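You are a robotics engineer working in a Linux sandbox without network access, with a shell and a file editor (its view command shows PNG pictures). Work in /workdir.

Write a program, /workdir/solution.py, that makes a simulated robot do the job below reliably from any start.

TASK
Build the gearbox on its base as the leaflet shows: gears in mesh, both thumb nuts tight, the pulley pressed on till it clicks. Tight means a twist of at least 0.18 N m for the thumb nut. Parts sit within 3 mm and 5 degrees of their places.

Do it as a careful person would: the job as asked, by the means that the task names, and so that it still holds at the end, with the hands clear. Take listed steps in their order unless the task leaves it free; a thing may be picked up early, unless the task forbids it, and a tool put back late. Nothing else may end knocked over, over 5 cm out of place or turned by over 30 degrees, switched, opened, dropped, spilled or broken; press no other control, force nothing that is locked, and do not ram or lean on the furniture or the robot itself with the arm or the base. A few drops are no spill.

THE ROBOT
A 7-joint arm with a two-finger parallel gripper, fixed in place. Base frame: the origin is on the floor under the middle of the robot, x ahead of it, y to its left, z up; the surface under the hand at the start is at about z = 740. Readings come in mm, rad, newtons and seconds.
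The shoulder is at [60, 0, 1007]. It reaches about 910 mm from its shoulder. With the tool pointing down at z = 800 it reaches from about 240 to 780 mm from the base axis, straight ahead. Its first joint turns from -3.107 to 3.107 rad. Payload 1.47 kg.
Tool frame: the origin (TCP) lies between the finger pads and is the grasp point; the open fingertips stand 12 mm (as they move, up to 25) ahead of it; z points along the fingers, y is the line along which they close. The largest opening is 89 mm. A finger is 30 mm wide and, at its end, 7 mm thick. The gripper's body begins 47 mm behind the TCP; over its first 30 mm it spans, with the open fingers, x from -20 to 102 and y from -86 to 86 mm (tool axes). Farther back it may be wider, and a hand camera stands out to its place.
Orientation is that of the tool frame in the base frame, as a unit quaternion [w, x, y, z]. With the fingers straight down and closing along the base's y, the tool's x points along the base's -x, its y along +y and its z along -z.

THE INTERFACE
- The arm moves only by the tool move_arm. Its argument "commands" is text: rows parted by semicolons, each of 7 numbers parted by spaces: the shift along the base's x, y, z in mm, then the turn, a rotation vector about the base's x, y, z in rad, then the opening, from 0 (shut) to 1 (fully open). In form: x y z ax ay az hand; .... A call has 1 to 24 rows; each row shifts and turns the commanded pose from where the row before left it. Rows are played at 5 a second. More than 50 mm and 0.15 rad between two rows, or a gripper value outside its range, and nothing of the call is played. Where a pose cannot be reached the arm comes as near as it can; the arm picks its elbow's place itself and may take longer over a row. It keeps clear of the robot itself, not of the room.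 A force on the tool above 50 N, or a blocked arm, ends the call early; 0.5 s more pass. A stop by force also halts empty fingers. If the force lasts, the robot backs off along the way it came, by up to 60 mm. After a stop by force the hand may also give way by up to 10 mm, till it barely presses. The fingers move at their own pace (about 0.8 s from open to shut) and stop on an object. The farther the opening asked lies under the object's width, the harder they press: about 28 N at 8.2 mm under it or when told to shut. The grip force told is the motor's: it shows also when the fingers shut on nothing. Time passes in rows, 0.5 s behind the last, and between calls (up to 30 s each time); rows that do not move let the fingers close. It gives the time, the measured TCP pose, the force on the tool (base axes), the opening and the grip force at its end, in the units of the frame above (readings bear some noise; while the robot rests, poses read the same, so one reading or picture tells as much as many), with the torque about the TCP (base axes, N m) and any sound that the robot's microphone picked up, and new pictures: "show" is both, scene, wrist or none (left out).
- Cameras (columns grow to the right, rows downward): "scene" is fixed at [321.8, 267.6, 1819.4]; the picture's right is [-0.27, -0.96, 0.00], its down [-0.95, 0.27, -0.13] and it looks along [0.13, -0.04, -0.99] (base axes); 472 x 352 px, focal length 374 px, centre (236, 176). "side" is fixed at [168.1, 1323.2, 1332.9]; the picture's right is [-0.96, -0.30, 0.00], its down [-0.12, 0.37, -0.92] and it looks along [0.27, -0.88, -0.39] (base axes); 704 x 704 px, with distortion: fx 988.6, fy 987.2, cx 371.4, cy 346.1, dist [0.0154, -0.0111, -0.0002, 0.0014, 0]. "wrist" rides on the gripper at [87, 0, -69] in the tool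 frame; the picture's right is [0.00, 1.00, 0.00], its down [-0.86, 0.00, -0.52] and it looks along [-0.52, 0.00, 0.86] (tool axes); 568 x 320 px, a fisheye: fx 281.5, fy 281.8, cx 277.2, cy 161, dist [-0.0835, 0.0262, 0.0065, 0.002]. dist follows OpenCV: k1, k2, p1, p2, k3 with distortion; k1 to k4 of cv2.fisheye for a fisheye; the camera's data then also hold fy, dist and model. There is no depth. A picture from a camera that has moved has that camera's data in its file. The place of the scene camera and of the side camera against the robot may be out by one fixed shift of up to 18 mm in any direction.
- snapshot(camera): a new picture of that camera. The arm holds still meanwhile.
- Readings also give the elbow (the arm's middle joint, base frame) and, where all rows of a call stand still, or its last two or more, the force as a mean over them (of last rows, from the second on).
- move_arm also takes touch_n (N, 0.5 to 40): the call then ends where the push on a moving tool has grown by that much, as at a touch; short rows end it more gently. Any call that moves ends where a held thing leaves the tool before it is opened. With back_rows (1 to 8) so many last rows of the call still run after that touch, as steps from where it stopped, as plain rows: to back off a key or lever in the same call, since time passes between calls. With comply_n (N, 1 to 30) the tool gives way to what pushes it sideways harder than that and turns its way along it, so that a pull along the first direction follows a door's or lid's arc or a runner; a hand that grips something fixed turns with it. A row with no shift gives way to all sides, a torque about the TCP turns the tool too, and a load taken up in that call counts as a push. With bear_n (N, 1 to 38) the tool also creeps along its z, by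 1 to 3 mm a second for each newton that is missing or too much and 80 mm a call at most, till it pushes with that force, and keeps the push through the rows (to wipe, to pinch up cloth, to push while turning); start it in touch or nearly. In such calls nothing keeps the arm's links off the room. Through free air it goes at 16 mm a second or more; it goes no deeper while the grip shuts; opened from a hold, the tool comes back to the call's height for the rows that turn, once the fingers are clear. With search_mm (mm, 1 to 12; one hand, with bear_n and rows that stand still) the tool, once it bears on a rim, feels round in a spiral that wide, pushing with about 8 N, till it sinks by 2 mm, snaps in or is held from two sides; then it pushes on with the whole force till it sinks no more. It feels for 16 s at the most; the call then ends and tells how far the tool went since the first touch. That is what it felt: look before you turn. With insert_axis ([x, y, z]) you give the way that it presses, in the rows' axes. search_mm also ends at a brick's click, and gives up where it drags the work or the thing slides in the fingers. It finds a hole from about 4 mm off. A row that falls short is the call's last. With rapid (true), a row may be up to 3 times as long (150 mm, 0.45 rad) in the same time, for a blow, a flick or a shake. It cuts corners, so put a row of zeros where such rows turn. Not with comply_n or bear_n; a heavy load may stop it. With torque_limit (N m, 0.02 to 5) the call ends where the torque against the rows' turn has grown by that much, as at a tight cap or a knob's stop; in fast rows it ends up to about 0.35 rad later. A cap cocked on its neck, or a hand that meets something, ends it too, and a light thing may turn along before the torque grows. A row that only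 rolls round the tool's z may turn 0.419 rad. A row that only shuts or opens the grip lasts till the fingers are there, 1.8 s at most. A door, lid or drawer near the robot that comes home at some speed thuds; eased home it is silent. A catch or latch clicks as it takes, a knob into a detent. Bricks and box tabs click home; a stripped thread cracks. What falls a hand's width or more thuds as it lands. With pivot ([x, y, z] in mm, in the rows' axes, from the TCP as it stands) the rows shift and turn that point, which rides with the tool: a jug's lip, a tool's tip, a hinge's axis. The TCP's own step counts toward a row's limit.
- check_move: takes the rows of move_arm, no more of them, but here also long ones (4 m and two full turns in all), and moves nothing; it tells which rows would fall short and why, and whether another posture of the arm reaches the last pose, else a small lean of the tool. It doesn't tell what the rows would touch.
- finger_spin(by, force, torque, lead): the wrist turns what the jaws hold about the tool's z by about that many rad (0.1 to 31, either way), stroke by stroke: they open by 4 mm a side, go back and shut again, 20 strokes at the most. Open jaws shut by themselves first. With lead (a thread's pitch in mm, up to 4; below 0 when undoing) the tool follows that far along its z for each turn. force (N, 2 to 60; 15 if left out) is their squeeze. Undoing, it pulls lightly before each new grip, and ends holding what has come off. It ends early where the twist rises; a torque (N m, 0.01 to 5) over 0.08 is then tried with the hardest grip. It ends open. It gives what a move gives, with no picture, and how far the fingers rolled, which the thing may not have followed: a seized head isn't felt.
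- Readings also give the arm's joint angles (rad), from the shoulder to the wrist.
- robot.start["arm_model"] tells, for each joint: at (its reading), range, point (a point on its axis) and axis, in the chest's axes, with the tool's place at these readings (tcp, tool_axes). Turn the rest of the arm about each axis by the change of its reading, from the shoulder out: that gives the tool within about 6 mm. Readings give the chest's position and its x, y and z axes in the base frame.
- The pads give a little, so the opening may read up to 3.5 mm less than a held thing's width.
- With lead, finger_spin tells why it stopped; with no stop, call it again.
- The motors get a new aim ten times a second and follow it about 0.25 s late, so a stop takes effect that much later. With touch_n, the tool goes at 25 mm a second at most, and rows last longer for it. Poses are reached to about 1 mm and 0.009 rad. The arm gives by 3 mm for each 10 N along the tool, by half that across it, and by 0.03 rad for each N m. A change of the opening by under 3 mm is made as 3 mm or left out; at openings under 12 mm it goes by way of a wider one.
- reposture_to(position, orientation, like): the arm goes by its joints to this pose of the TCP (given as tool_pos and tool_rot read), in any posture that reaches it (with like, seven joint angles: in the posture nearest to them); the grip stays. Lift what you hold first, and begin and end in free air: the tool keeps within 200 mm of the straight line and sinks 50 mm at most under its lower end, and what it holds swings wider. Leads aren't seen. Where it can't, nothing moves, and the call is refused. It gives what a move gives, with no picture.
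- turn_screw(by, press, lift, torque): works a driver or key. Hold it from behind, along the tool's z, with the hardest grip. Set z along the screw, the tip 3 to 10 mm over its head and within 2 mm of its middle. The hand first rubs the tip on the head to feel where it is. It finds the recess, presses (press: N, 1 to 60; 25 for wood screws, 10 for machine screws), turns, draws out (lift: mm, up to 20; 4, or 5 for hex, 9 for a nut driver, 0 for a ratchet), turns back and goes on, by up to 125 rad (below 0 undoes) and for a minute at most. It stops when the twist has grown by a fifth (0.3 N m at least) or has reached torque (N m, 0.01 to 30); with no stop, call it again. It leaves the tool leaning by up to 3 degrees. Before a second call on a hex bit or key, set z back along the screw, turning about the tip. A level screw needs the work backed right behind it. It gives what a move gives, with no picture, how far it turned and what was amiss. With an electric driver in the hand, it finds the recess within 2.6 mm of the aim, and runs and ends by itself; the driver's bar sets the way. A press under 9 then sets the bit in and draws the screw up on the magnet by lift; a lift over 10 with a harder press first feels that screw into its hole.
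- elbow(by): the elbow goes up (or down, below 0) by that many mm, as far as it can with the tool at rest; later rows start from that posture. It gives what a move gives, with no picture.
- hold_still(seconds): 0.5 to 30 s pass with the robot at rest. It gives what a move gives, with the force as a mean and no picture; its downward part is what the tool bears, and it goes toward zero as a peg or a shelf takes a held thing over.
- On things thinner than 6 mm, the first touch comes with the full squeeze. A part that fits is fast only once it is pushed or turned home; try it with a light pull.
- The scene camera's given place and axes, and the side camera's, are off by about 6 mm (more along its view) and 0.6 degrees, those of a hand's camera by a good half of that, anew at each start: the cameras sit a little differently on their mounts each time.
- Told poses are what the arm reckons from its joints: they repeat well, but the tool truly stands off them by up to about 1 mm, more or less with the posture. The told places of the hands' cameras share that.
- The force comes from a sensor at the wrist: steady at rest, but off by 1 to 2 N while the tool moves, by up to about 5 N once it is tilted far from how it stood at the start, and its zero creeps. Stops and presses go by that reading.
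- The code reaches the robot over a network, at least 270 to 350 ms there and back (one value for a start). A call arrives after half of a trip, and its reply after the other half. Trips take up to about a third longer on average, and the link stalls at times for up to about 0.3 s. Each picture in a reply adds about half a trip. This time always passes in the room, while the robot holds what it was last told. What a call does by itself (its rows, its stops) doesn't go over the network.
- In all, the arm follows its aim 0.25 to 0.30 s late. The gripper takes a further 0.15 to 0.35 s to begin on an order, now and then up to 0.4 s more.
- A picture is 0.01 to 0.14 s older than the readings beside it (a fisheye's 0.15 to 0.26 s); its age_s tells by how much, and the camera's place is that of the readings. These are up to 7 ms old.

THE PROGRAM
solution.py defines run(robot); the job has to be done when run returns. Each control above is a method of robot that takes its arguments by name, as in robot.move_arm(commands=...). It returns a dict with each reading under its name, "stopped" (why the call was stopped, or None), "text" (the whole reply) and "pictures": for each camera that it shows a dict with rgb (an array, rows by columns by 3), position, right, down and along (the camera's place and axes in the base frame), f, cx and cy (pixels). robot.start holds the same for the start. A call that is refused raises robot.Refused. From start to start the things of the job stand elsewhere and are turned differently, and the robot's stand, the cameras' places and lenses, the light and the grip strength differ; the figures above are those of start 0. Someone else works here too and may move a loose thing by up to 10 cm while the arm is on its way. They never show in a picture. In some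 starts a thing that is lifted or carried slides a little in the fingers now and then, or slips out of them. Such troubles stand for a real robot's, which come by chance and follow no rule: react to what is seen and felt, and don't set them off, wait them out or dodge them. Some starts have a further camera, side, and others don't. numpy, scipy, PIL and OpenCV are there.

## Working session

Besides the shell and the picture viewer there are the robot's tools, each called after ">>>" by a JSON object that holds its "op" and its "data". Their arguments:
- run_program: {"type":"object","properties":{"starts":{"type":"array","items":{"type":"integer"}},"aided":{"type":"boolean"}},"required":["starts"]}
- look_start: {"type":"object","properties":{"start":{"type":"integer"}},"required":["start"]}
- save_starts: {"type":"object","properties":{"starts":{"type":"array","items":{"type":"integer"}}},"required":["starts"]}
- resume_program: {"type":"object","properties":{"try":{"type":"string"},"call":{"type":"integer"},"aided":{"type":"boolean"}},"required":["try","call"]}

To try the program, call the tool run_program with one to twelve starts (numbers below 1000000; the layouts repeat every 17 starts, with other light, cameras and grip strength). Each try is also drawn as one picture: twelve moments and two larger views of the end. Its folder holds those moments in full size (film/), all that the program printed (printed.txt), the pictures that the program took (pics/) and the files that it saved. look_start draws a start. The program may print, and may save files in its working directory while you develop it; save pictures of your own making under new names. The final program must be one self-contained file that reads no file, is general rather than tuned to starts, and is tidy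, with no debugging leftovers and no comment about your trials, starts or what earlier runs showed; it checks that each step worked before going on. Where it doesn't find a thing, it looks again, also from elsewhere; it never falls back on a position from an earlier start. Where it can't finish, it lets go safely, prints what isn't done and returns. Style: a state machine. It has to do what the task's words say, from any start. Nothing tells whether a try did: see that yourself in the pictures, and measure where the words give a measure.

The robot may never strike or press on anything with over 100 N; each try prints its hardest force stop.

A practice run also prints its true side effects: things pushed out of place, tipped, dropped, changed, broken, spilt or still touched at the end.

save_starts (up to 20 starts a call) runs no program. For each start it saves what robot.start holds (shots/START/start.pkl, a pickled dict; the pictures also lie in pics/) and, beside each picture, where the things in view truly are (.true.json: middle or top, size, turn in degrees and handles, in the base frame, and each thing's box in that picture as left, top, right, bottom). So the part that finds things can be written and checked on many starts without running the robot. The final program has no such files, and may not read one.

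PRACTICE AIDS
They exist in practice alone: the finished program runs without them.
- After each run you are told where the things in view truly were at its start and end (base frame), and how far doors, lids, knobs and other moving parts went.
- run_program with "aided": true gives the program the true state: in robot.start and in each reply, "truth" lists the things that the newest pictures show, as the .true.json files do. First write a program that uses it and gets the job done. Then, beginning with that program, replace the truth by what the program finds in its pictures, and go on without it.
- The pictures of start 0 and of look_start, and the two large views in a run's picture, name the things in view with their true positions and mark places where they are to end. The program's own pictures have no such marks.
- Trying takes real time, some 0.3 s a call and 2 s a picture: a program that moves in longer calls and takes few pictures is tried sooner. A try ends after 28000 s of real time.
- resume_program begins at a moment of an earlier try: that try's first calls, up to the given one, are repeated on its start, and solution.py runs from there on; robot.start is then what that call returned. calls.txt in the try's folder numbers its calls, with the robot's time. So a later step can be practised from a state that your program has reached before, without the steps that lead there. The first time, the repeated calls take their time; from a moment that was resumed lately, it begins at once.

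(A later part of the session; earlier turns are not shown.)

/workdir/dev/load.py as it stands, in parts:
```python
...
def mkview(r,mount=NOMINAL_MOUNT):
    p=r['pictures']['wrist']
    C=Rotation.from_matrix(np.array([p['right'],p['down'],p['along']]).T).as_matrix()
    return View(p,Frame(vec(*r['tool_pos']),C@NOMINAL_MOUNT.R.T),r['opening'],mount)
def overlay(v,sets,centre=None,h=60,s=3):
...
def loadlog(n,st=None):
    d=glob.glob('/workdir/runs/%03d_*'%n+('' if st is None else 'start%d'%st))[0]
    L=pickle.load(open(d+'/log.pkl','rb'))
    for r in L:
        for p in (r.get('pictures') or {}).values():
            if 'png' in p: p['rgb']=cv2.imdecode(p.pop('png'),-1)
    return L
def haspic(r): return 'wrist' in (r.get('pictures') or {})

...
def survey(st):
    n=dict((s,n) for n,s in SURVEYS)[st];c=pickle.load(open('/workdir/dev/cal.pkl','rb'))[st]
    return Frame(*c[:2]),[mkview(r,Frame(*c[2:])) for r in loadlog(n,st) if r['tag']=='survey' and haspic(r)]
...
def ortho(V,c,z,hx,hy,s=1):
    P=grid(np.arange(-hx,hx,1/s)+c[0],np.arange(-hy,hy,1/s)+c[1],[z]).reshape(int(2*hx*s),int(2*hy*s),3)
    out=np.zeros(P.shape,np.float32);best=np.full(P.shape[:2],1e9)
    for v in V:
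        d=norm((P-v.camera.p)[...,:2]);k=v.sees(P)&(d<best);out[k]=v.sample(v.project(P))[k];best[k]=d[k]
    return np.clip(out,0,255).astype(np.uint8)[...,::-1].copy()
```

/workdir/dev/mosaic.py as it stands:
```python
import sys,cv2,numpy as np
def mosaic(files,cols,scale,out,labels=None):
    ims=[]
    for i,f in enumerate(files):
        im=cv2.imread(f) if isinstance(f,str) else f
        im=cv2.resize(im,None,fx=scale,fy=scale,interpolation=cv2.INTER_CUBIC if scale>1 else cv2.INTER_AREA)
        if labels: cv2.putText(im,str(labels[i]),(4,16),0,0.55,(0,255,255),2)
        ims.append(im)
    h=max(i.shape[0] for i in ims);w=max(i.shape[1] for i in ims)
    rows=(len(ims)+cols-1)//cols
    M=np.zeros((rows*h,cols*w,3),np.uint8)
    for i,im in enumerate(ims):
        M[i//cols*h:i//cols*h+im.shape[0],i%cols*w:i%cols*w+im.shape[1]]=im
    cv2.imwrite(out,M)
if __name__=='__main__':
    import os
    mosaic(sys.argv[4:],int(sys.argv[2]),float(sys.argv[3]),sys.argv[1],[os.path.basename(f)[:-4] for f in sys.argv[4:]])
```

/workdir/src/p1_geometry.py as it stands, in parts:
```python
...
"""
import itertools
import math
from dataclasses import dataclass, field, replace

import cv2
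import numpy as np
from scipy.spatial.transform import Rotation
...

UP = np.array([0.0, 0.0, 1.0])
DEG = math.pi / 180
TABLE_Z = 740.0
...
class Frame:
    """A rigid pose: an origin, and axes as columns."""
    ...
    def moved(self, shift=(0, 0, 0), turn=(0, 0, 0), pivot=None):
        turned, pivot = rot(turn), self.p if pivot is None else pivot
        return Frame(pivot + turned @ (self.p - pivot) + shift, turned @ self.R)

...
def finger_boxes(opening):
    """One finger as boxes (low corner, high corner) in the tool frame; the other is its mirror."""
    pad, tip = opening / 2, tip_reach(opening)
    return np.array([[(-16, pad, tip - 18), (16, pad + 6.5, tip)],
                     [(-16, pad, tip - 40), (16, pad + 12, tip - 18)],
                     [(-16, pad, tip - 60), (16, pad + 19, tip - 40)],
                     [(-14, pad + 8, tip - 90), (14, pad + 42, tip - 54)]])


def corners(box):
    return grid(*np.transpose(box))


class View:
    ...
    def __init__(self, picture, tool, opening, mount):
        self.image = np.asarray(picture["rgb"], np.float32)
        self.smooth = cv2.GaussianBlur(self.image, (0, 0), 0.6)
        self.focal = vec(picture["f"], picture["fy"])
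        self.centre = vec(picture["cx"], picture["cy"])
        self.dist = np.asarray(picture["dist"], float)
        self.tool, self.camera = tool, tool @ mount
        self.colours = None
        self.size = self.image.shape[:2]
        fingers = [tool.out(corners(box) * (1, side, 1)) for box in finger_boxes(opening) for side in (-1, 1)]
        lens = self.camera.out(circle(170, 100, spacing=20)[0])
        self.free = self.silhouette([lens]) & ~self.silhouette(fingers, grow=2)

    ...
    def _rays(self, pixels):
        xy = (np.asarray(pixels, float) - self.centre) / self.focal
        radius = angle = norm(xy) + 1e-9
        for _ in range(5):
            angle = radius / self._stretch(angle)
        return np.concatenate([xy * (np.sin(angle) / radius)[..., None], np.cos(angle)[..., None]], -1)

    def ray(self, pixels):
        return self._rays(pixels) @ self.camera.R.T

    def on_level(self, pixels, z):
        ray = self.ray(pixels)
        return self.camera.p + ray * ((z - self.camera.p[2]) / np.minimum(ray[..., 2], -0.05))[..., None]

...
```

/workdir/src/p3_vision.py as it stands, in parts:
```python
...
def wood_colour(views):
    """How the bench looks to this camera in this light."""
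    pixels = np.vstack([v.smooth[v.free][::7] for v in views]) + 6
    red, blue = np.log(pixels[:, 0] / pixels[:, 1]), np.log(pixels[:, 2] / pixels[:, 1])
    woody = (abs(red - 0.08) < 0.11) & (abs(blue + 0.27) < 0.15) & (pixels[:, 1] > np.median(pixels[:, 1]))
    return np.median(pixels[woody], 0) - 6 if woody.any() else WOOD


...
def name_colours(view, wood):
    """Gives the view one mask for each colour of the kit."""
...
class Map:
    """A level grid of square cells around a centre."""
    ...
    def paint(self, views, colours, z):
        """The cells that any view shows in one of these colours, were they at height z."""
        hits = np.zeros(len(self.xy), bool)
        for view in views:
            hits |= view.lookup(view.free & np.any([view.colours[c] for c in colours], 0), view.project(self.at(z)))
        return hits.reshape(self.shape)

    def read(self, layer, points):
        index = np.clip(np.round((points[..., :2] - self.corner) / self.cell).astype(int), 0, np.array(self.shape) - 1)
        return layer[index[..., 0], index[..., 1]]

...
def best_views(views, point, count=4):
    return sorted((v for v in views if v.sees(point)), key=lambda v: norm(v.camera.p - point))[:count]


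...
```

View /workdir/view/a.png

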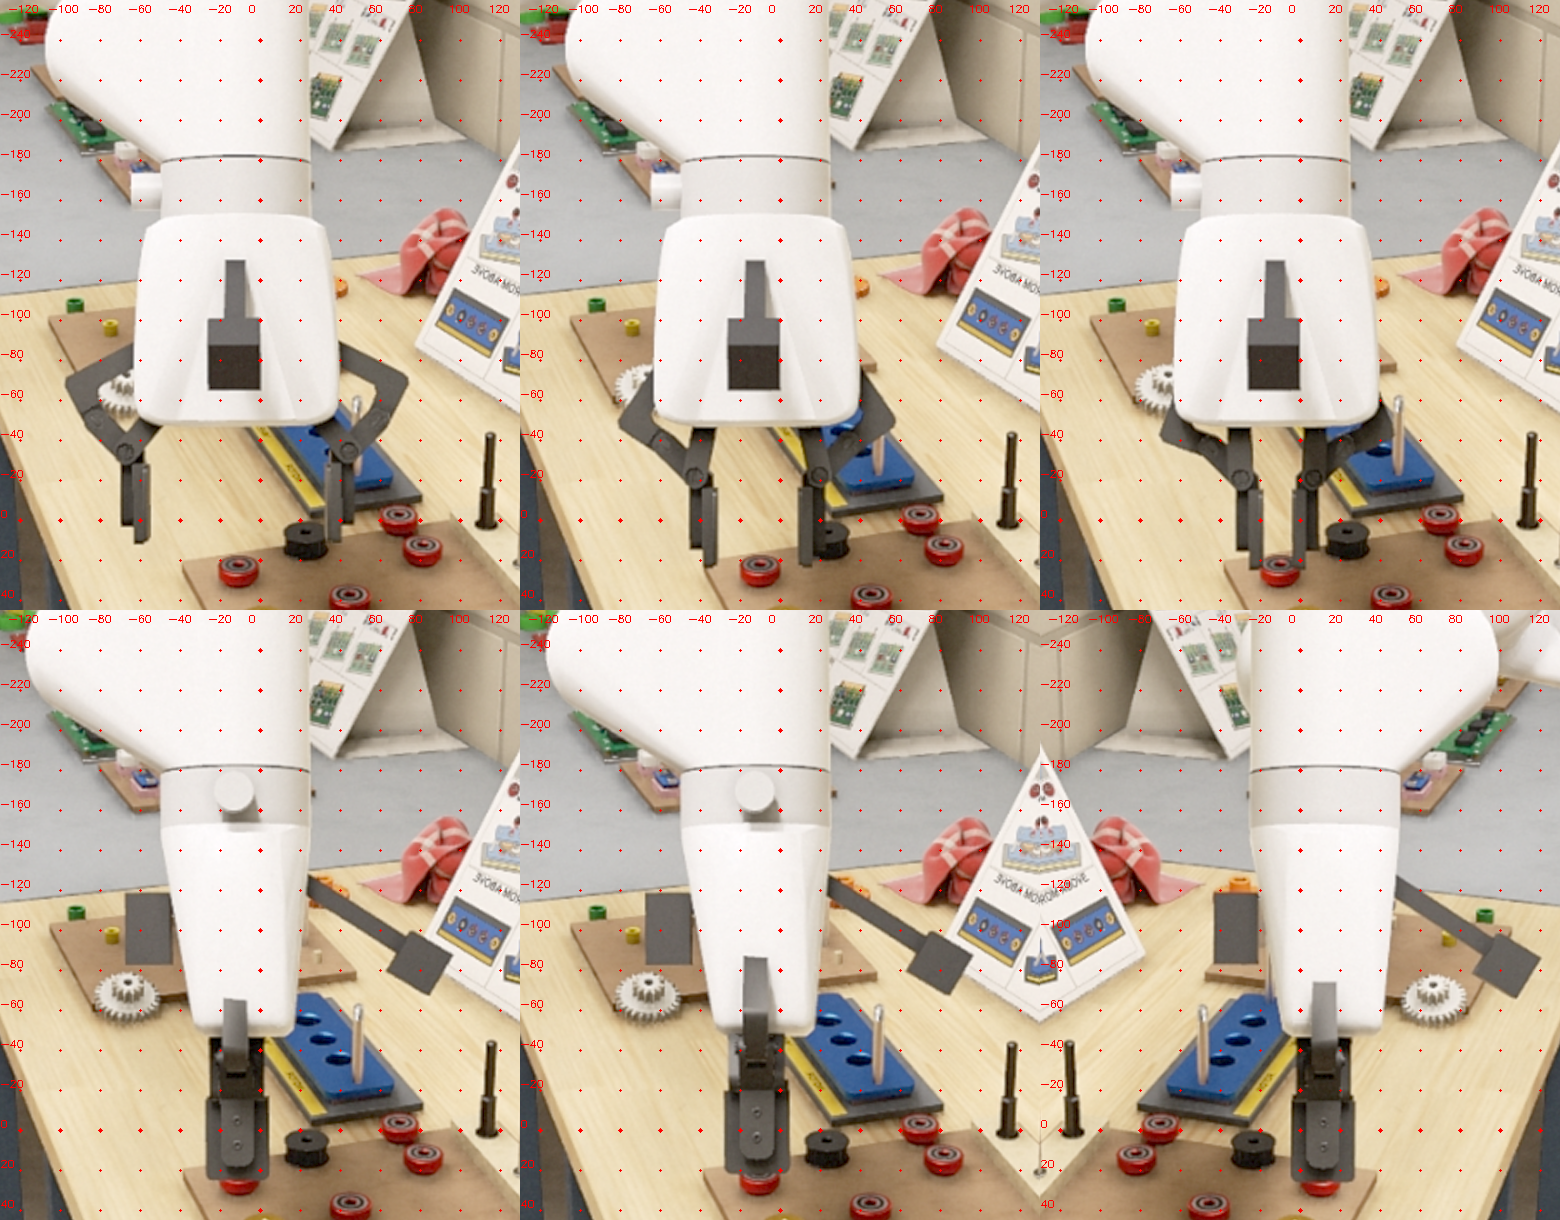

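```bash
cd /workdir
cat > dev/t1.py <<'E'
from load import *
ims=[]
for st in (17,5,33):
    b,V=survey(st);w=wood_colour(V)
    for v in V: name_colours(v,w)
    o=ortho(V,b.p,740,320,560,.7);ims.append(o[::-1,::-1])
    M=Map(b.p,320,560,2.)
    be=M.paint(V,['bench'],740);bo=M.paint(V,['board'],751);wh=M.paint(V,['white'],740)
    im=np.zeros(M.shape+(3,),np.uint8);im[wh]=255;im[be]=(0,160,0);im[bo,2]=255;im[bo,0]=0
    ims.append(cv2.resize(im[::-1,::-1],o.shape[1::-1],interpolation=0))
mosaic(ims,2,1,'view/a.png')
E
python3 dev/t1.py
```

```text
(no output)
```

View /workdir/view/a.png

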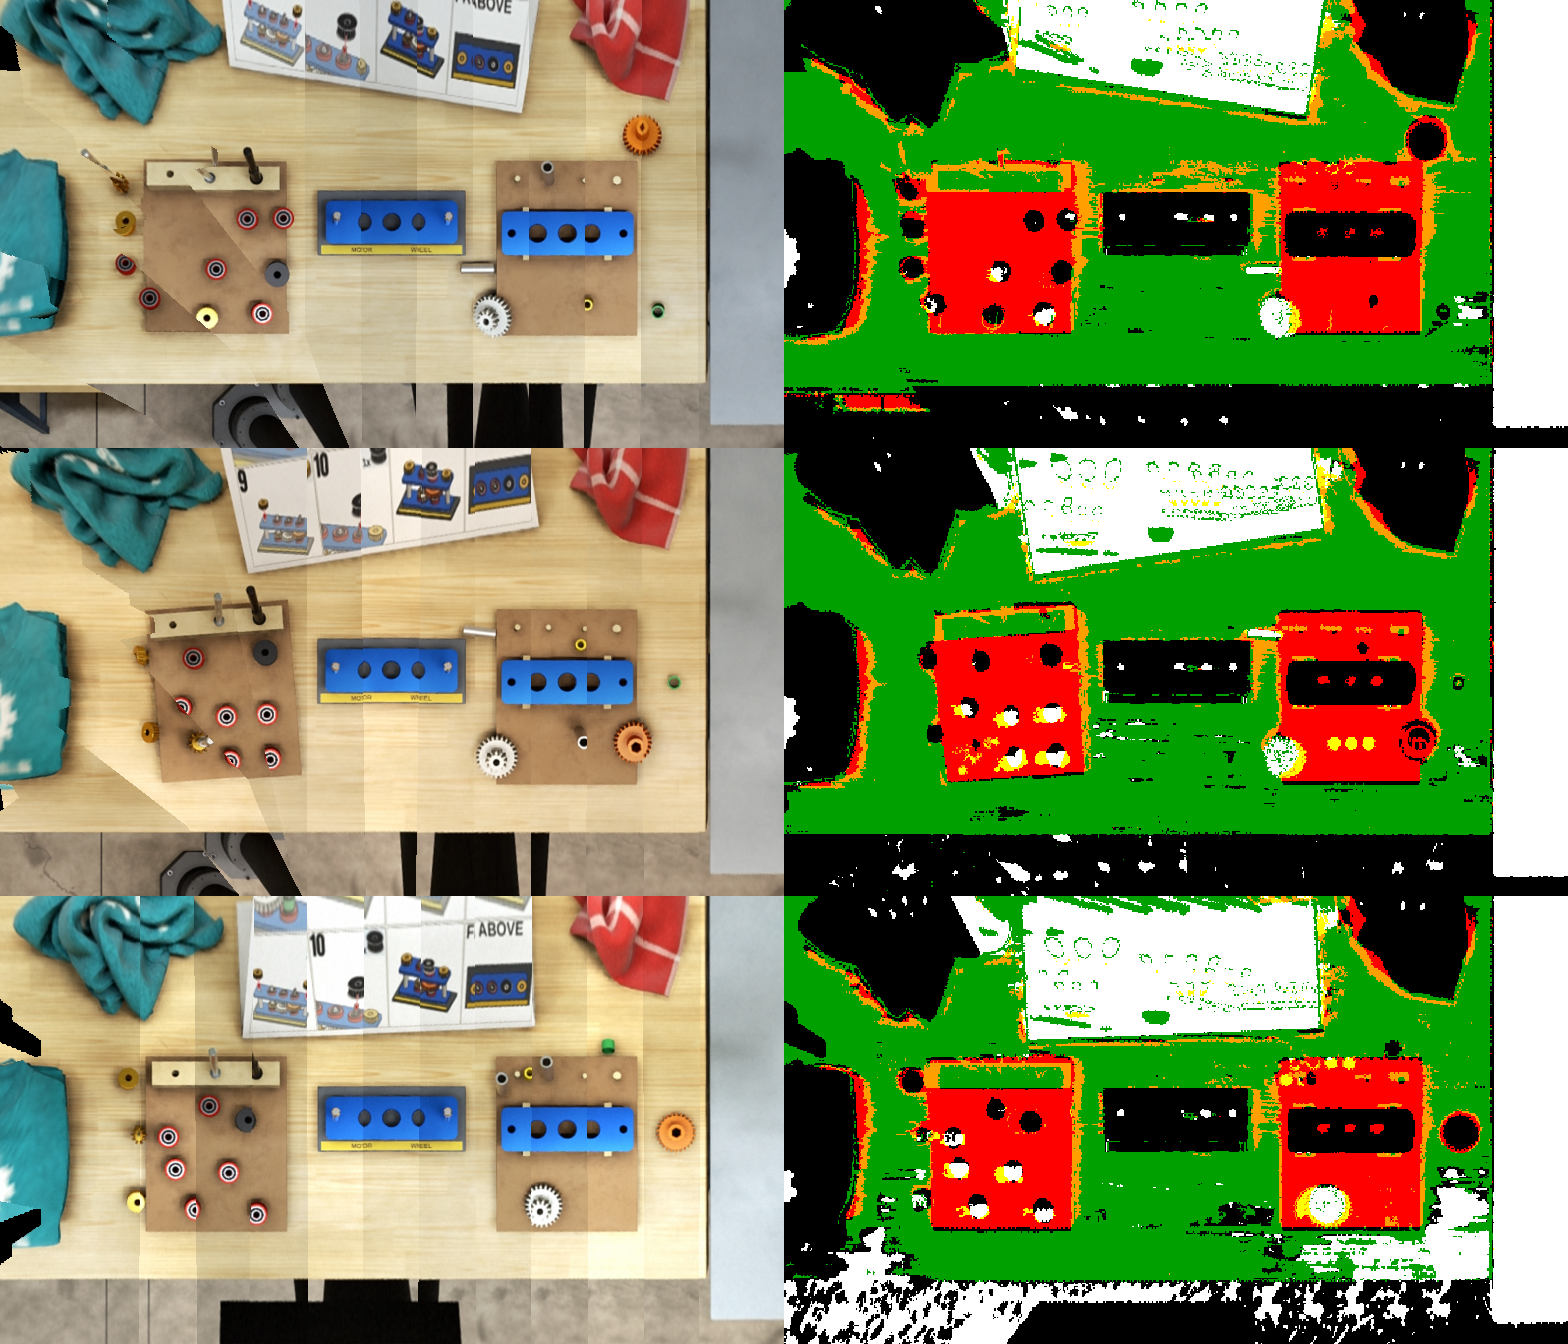

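```bash
cd /workdir && python3 - <<'E'
import pickle
for s in range(17):
    r=pickle.load(open(f'shots/{s}/start.pkl','rb')); print(s,r['chest position'],r['chest axes'][0],r['tool_pos'],r['joint angles'][4:],end=' | ' if s%2==0 else '\n')
E
python3 - <<'E'
s=open('/workdir/src/p1_geometry.py').read()
s=s.replace('''import itertools
import math
from dataclasses import dataclass, field, replace
''','''import itertools
import math
from dataclasses import dataclass, field
from enum import Enum, auto
from functools import lru_cache
''')
s=s.replace('UP = np.array([0.0, 0.0, 1.0])\n','X, Y, UP = np.eye(3)\nORIGIN = np.zeros(3)\n')
a=s.index('    return np.array([[(-16, pad, tip - 18)');b=s.index('def corners')
s=s[:a]+'''    return np.array([[(-16, pad, tip - 40), (16, pad + 6.5, tip)],
                     [(-10, pad + 6.5, tip - 40), (10, pad + 13, tip - 8)],
                     [(-14, pad + 2, tip - 70), (14, pad + 17, tip - 40)],
                     [(-12, pad + 17, tip - 80), (12, pad + 34, tip - 48)],
                     [(-8, pad + 34, tip - 95), (8, min(pad + 51, 87), tip - 57)]])


'''+s[b:]
s=s.replace("        self.colours = None\n","        self.colours = self.unexplained = None\n")
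s=s.replace('''    def ray(self, pixels):
        return self._rays(pixels) @ self.camera.R.T

    def on_level(self, pixels, z):
        ray = self.ray(pixels)
''','''    def on_level(self, pixels, z):
        ray = self._rays(pixels) @ self.camera.R.T
''')
open('/workdir/src/p1_geometry.py','w').write(s)
E
cat > dev/t1.py <<'E'
from load import *
c=pickle.load(open('/workdir/dev/st.pkl','rb'));mount=Frame(*c[2:]).moved(UP*-.5)
ims=[]
def add(n,i,c,h=45):
    r=loadlog(n,16)[i];v=mkview(r,mount);ims.append(overlay(v,[],c,h,4))
for n in (7,8,9,12):
    print(n,[(i,r['tag']) for i,r in enumerate(loadlog(n,16)) if haspic(r)][:40] if n>7 else '')
add(7,14,(463,331,764));add(7,17,(463,331,764));add(7,43,(542,160,790));add(13,48,(482,178,758));add(13,48,(533,335,748))
b,V=survey(5)
for c in (b.p+(22,358,-10),b.p+(-86,345,-10)):
    for v in best_views(V,c,6)[::2]: ims.append(overlay(v,[],c,30,6))
mosaic(ims,4,1,'view/a.png')
E
python3 dev/t1.py
```

```text
0 [-0.1, -0.2, 1007.0] [1.0, 0.0004, 0.0] [457.6, -69.5, 1074.7] [0.639, 1.639, 2.389] | 1 [-0.1, -0.1, 1007.0] [1.0, 0.0004, 0.0] [340.7, 363.3, 1038.9] [0.002, 1.3, -2.231]
2 [-0.0, 0.1, 1006.9] [1.0, 0.0004, 0.0] [278.0, 434.5, 991.9] [0.0, 1.18, -2.037] | 3 [-0.0, -0.1, 1007.0] [1.0, 0.0004, 0.0] [222.6, 348.2, 1013.9] [-0.005, 1.23, -2.004]
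4 [0.1, -0.0, 1007.3] [1.0, 0.0004, 0.0] [461.4, 38.7, 1050.6] [-0.628, 1.553, -2.485] | 5 [-0.1, 0.1, 1006.9] [1.0, 0.0, 0.0] [417.4, 332.6, 1070.8] [-0.002, 1.403, -2.391]
6 [-0.0, 0.0, 1007.1] [1.0, 0.0004, 0.0] [452.8, -19.1, 1066.6] [-0.616, 1.604, -2.625] | 7 [-0.1, -0.1, 1007.1] [1.0, 0.0004, 0.0] [510.2, -30.6, 1049.3] [-0.569, 1.492, -2.749]
8 [0.1, 0.0, 1006.9] [1.0, 0.0004, 0.0] [256.9, 430.2, 1031.8] [0.0, 1.281, -2.002] | 9 [-0.0, 0.1, 1007.1] [1.0, 0.0, 0.0] [412.1, 339.7, 1052.2] [-0.002, 1.353, -2.374]
10 [-0.0, -0.1, 1007.1] [1.0, 0.0004, 0.0] [319.7, 310.6, 1027.0] [0.005, 1.262, -2.274] | 11 [-0.0, 0.1, 1007.0] [1.0, 0.0004, 0.0] [349.0, 403.5, 1079.6] [-0.003, 1.433, -2.189]
12 [0.2, -0.1, 1007.2] [1.0, 0.0004, 0.0] [481.4, -232.0, 984.5] [0.007, 1.157, 2.634] | 13 [0.1, 0.2, 1006.9] [1.0, 0.0004, 0.0] [223.7, 318.9, 1034.9] [0.021, 1.304, -2.065]
14 [-0.2, 0.0, 1007.0] [1.0, 0.0004, 0.0] [460.8, -47.5, 1036.9] [0.709, 1.581, 2.402] | 15 [-0.1, -0.0, 1007.2] [1.0, 0.0004, 0.0] [445.9, -140.9, 1061.0] [0.105, 1.363, 2.698]
16 [-0.0, -0.1, 1007.0] [1.0, 0.0004, 0.0] [407.6, 219.7, 1076.4] [-0.101, 1.408, -2.487] | 7 
8 [(1, 'lying'), (2, 'lying'), (3, 'lying'), (4, 'lying'), (6, 'lying'), (8, 'lying'), (10, 'lying'), (11, 'lying'), (13, 'meas wide spacer'), (14, 'meas wide spacer'), (16, 'grasp wide spacer'), (18, 'hover wide spacer'), (21, 'hover wide spacer'), (23, 'release wide spacer'), (25, 'meas double gear'), (26, 'meas double gear'), (28, 'grasp double gear'), (30, 'hover double gear'), (33, 'hover double gear')]
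9 [(0, ''), (1, ''), (2, ''), (3, ''), (4, ''), (5, ''), (6, ''), (9, ''), (12, ''), (13, ''), (16, ''), (18, 'release double gear'), (20, 'meas narrow spacer'), (21, 'meas narrow spacer'), (23, 'grasp narrow spacer'), (25, 'hover narrow spacer'), (28, 'hover narrow spacer'), (30, 'release narrow spacer'), (32, 'meas output gear'), (33, 'meas output gear'), (35, 'grasp output gear'), (37, 'hover output gear'), (40, 'hover output gear'), (42, 'release output gear')]
12 [(9, ''), (12, 'find'), (13, 'find'), (15, 'meas pulley'), (16, 'meas pulley'), (18, 'grasp pulley'), (20, 'hover pulley'), (30, 'release pulley')]
```

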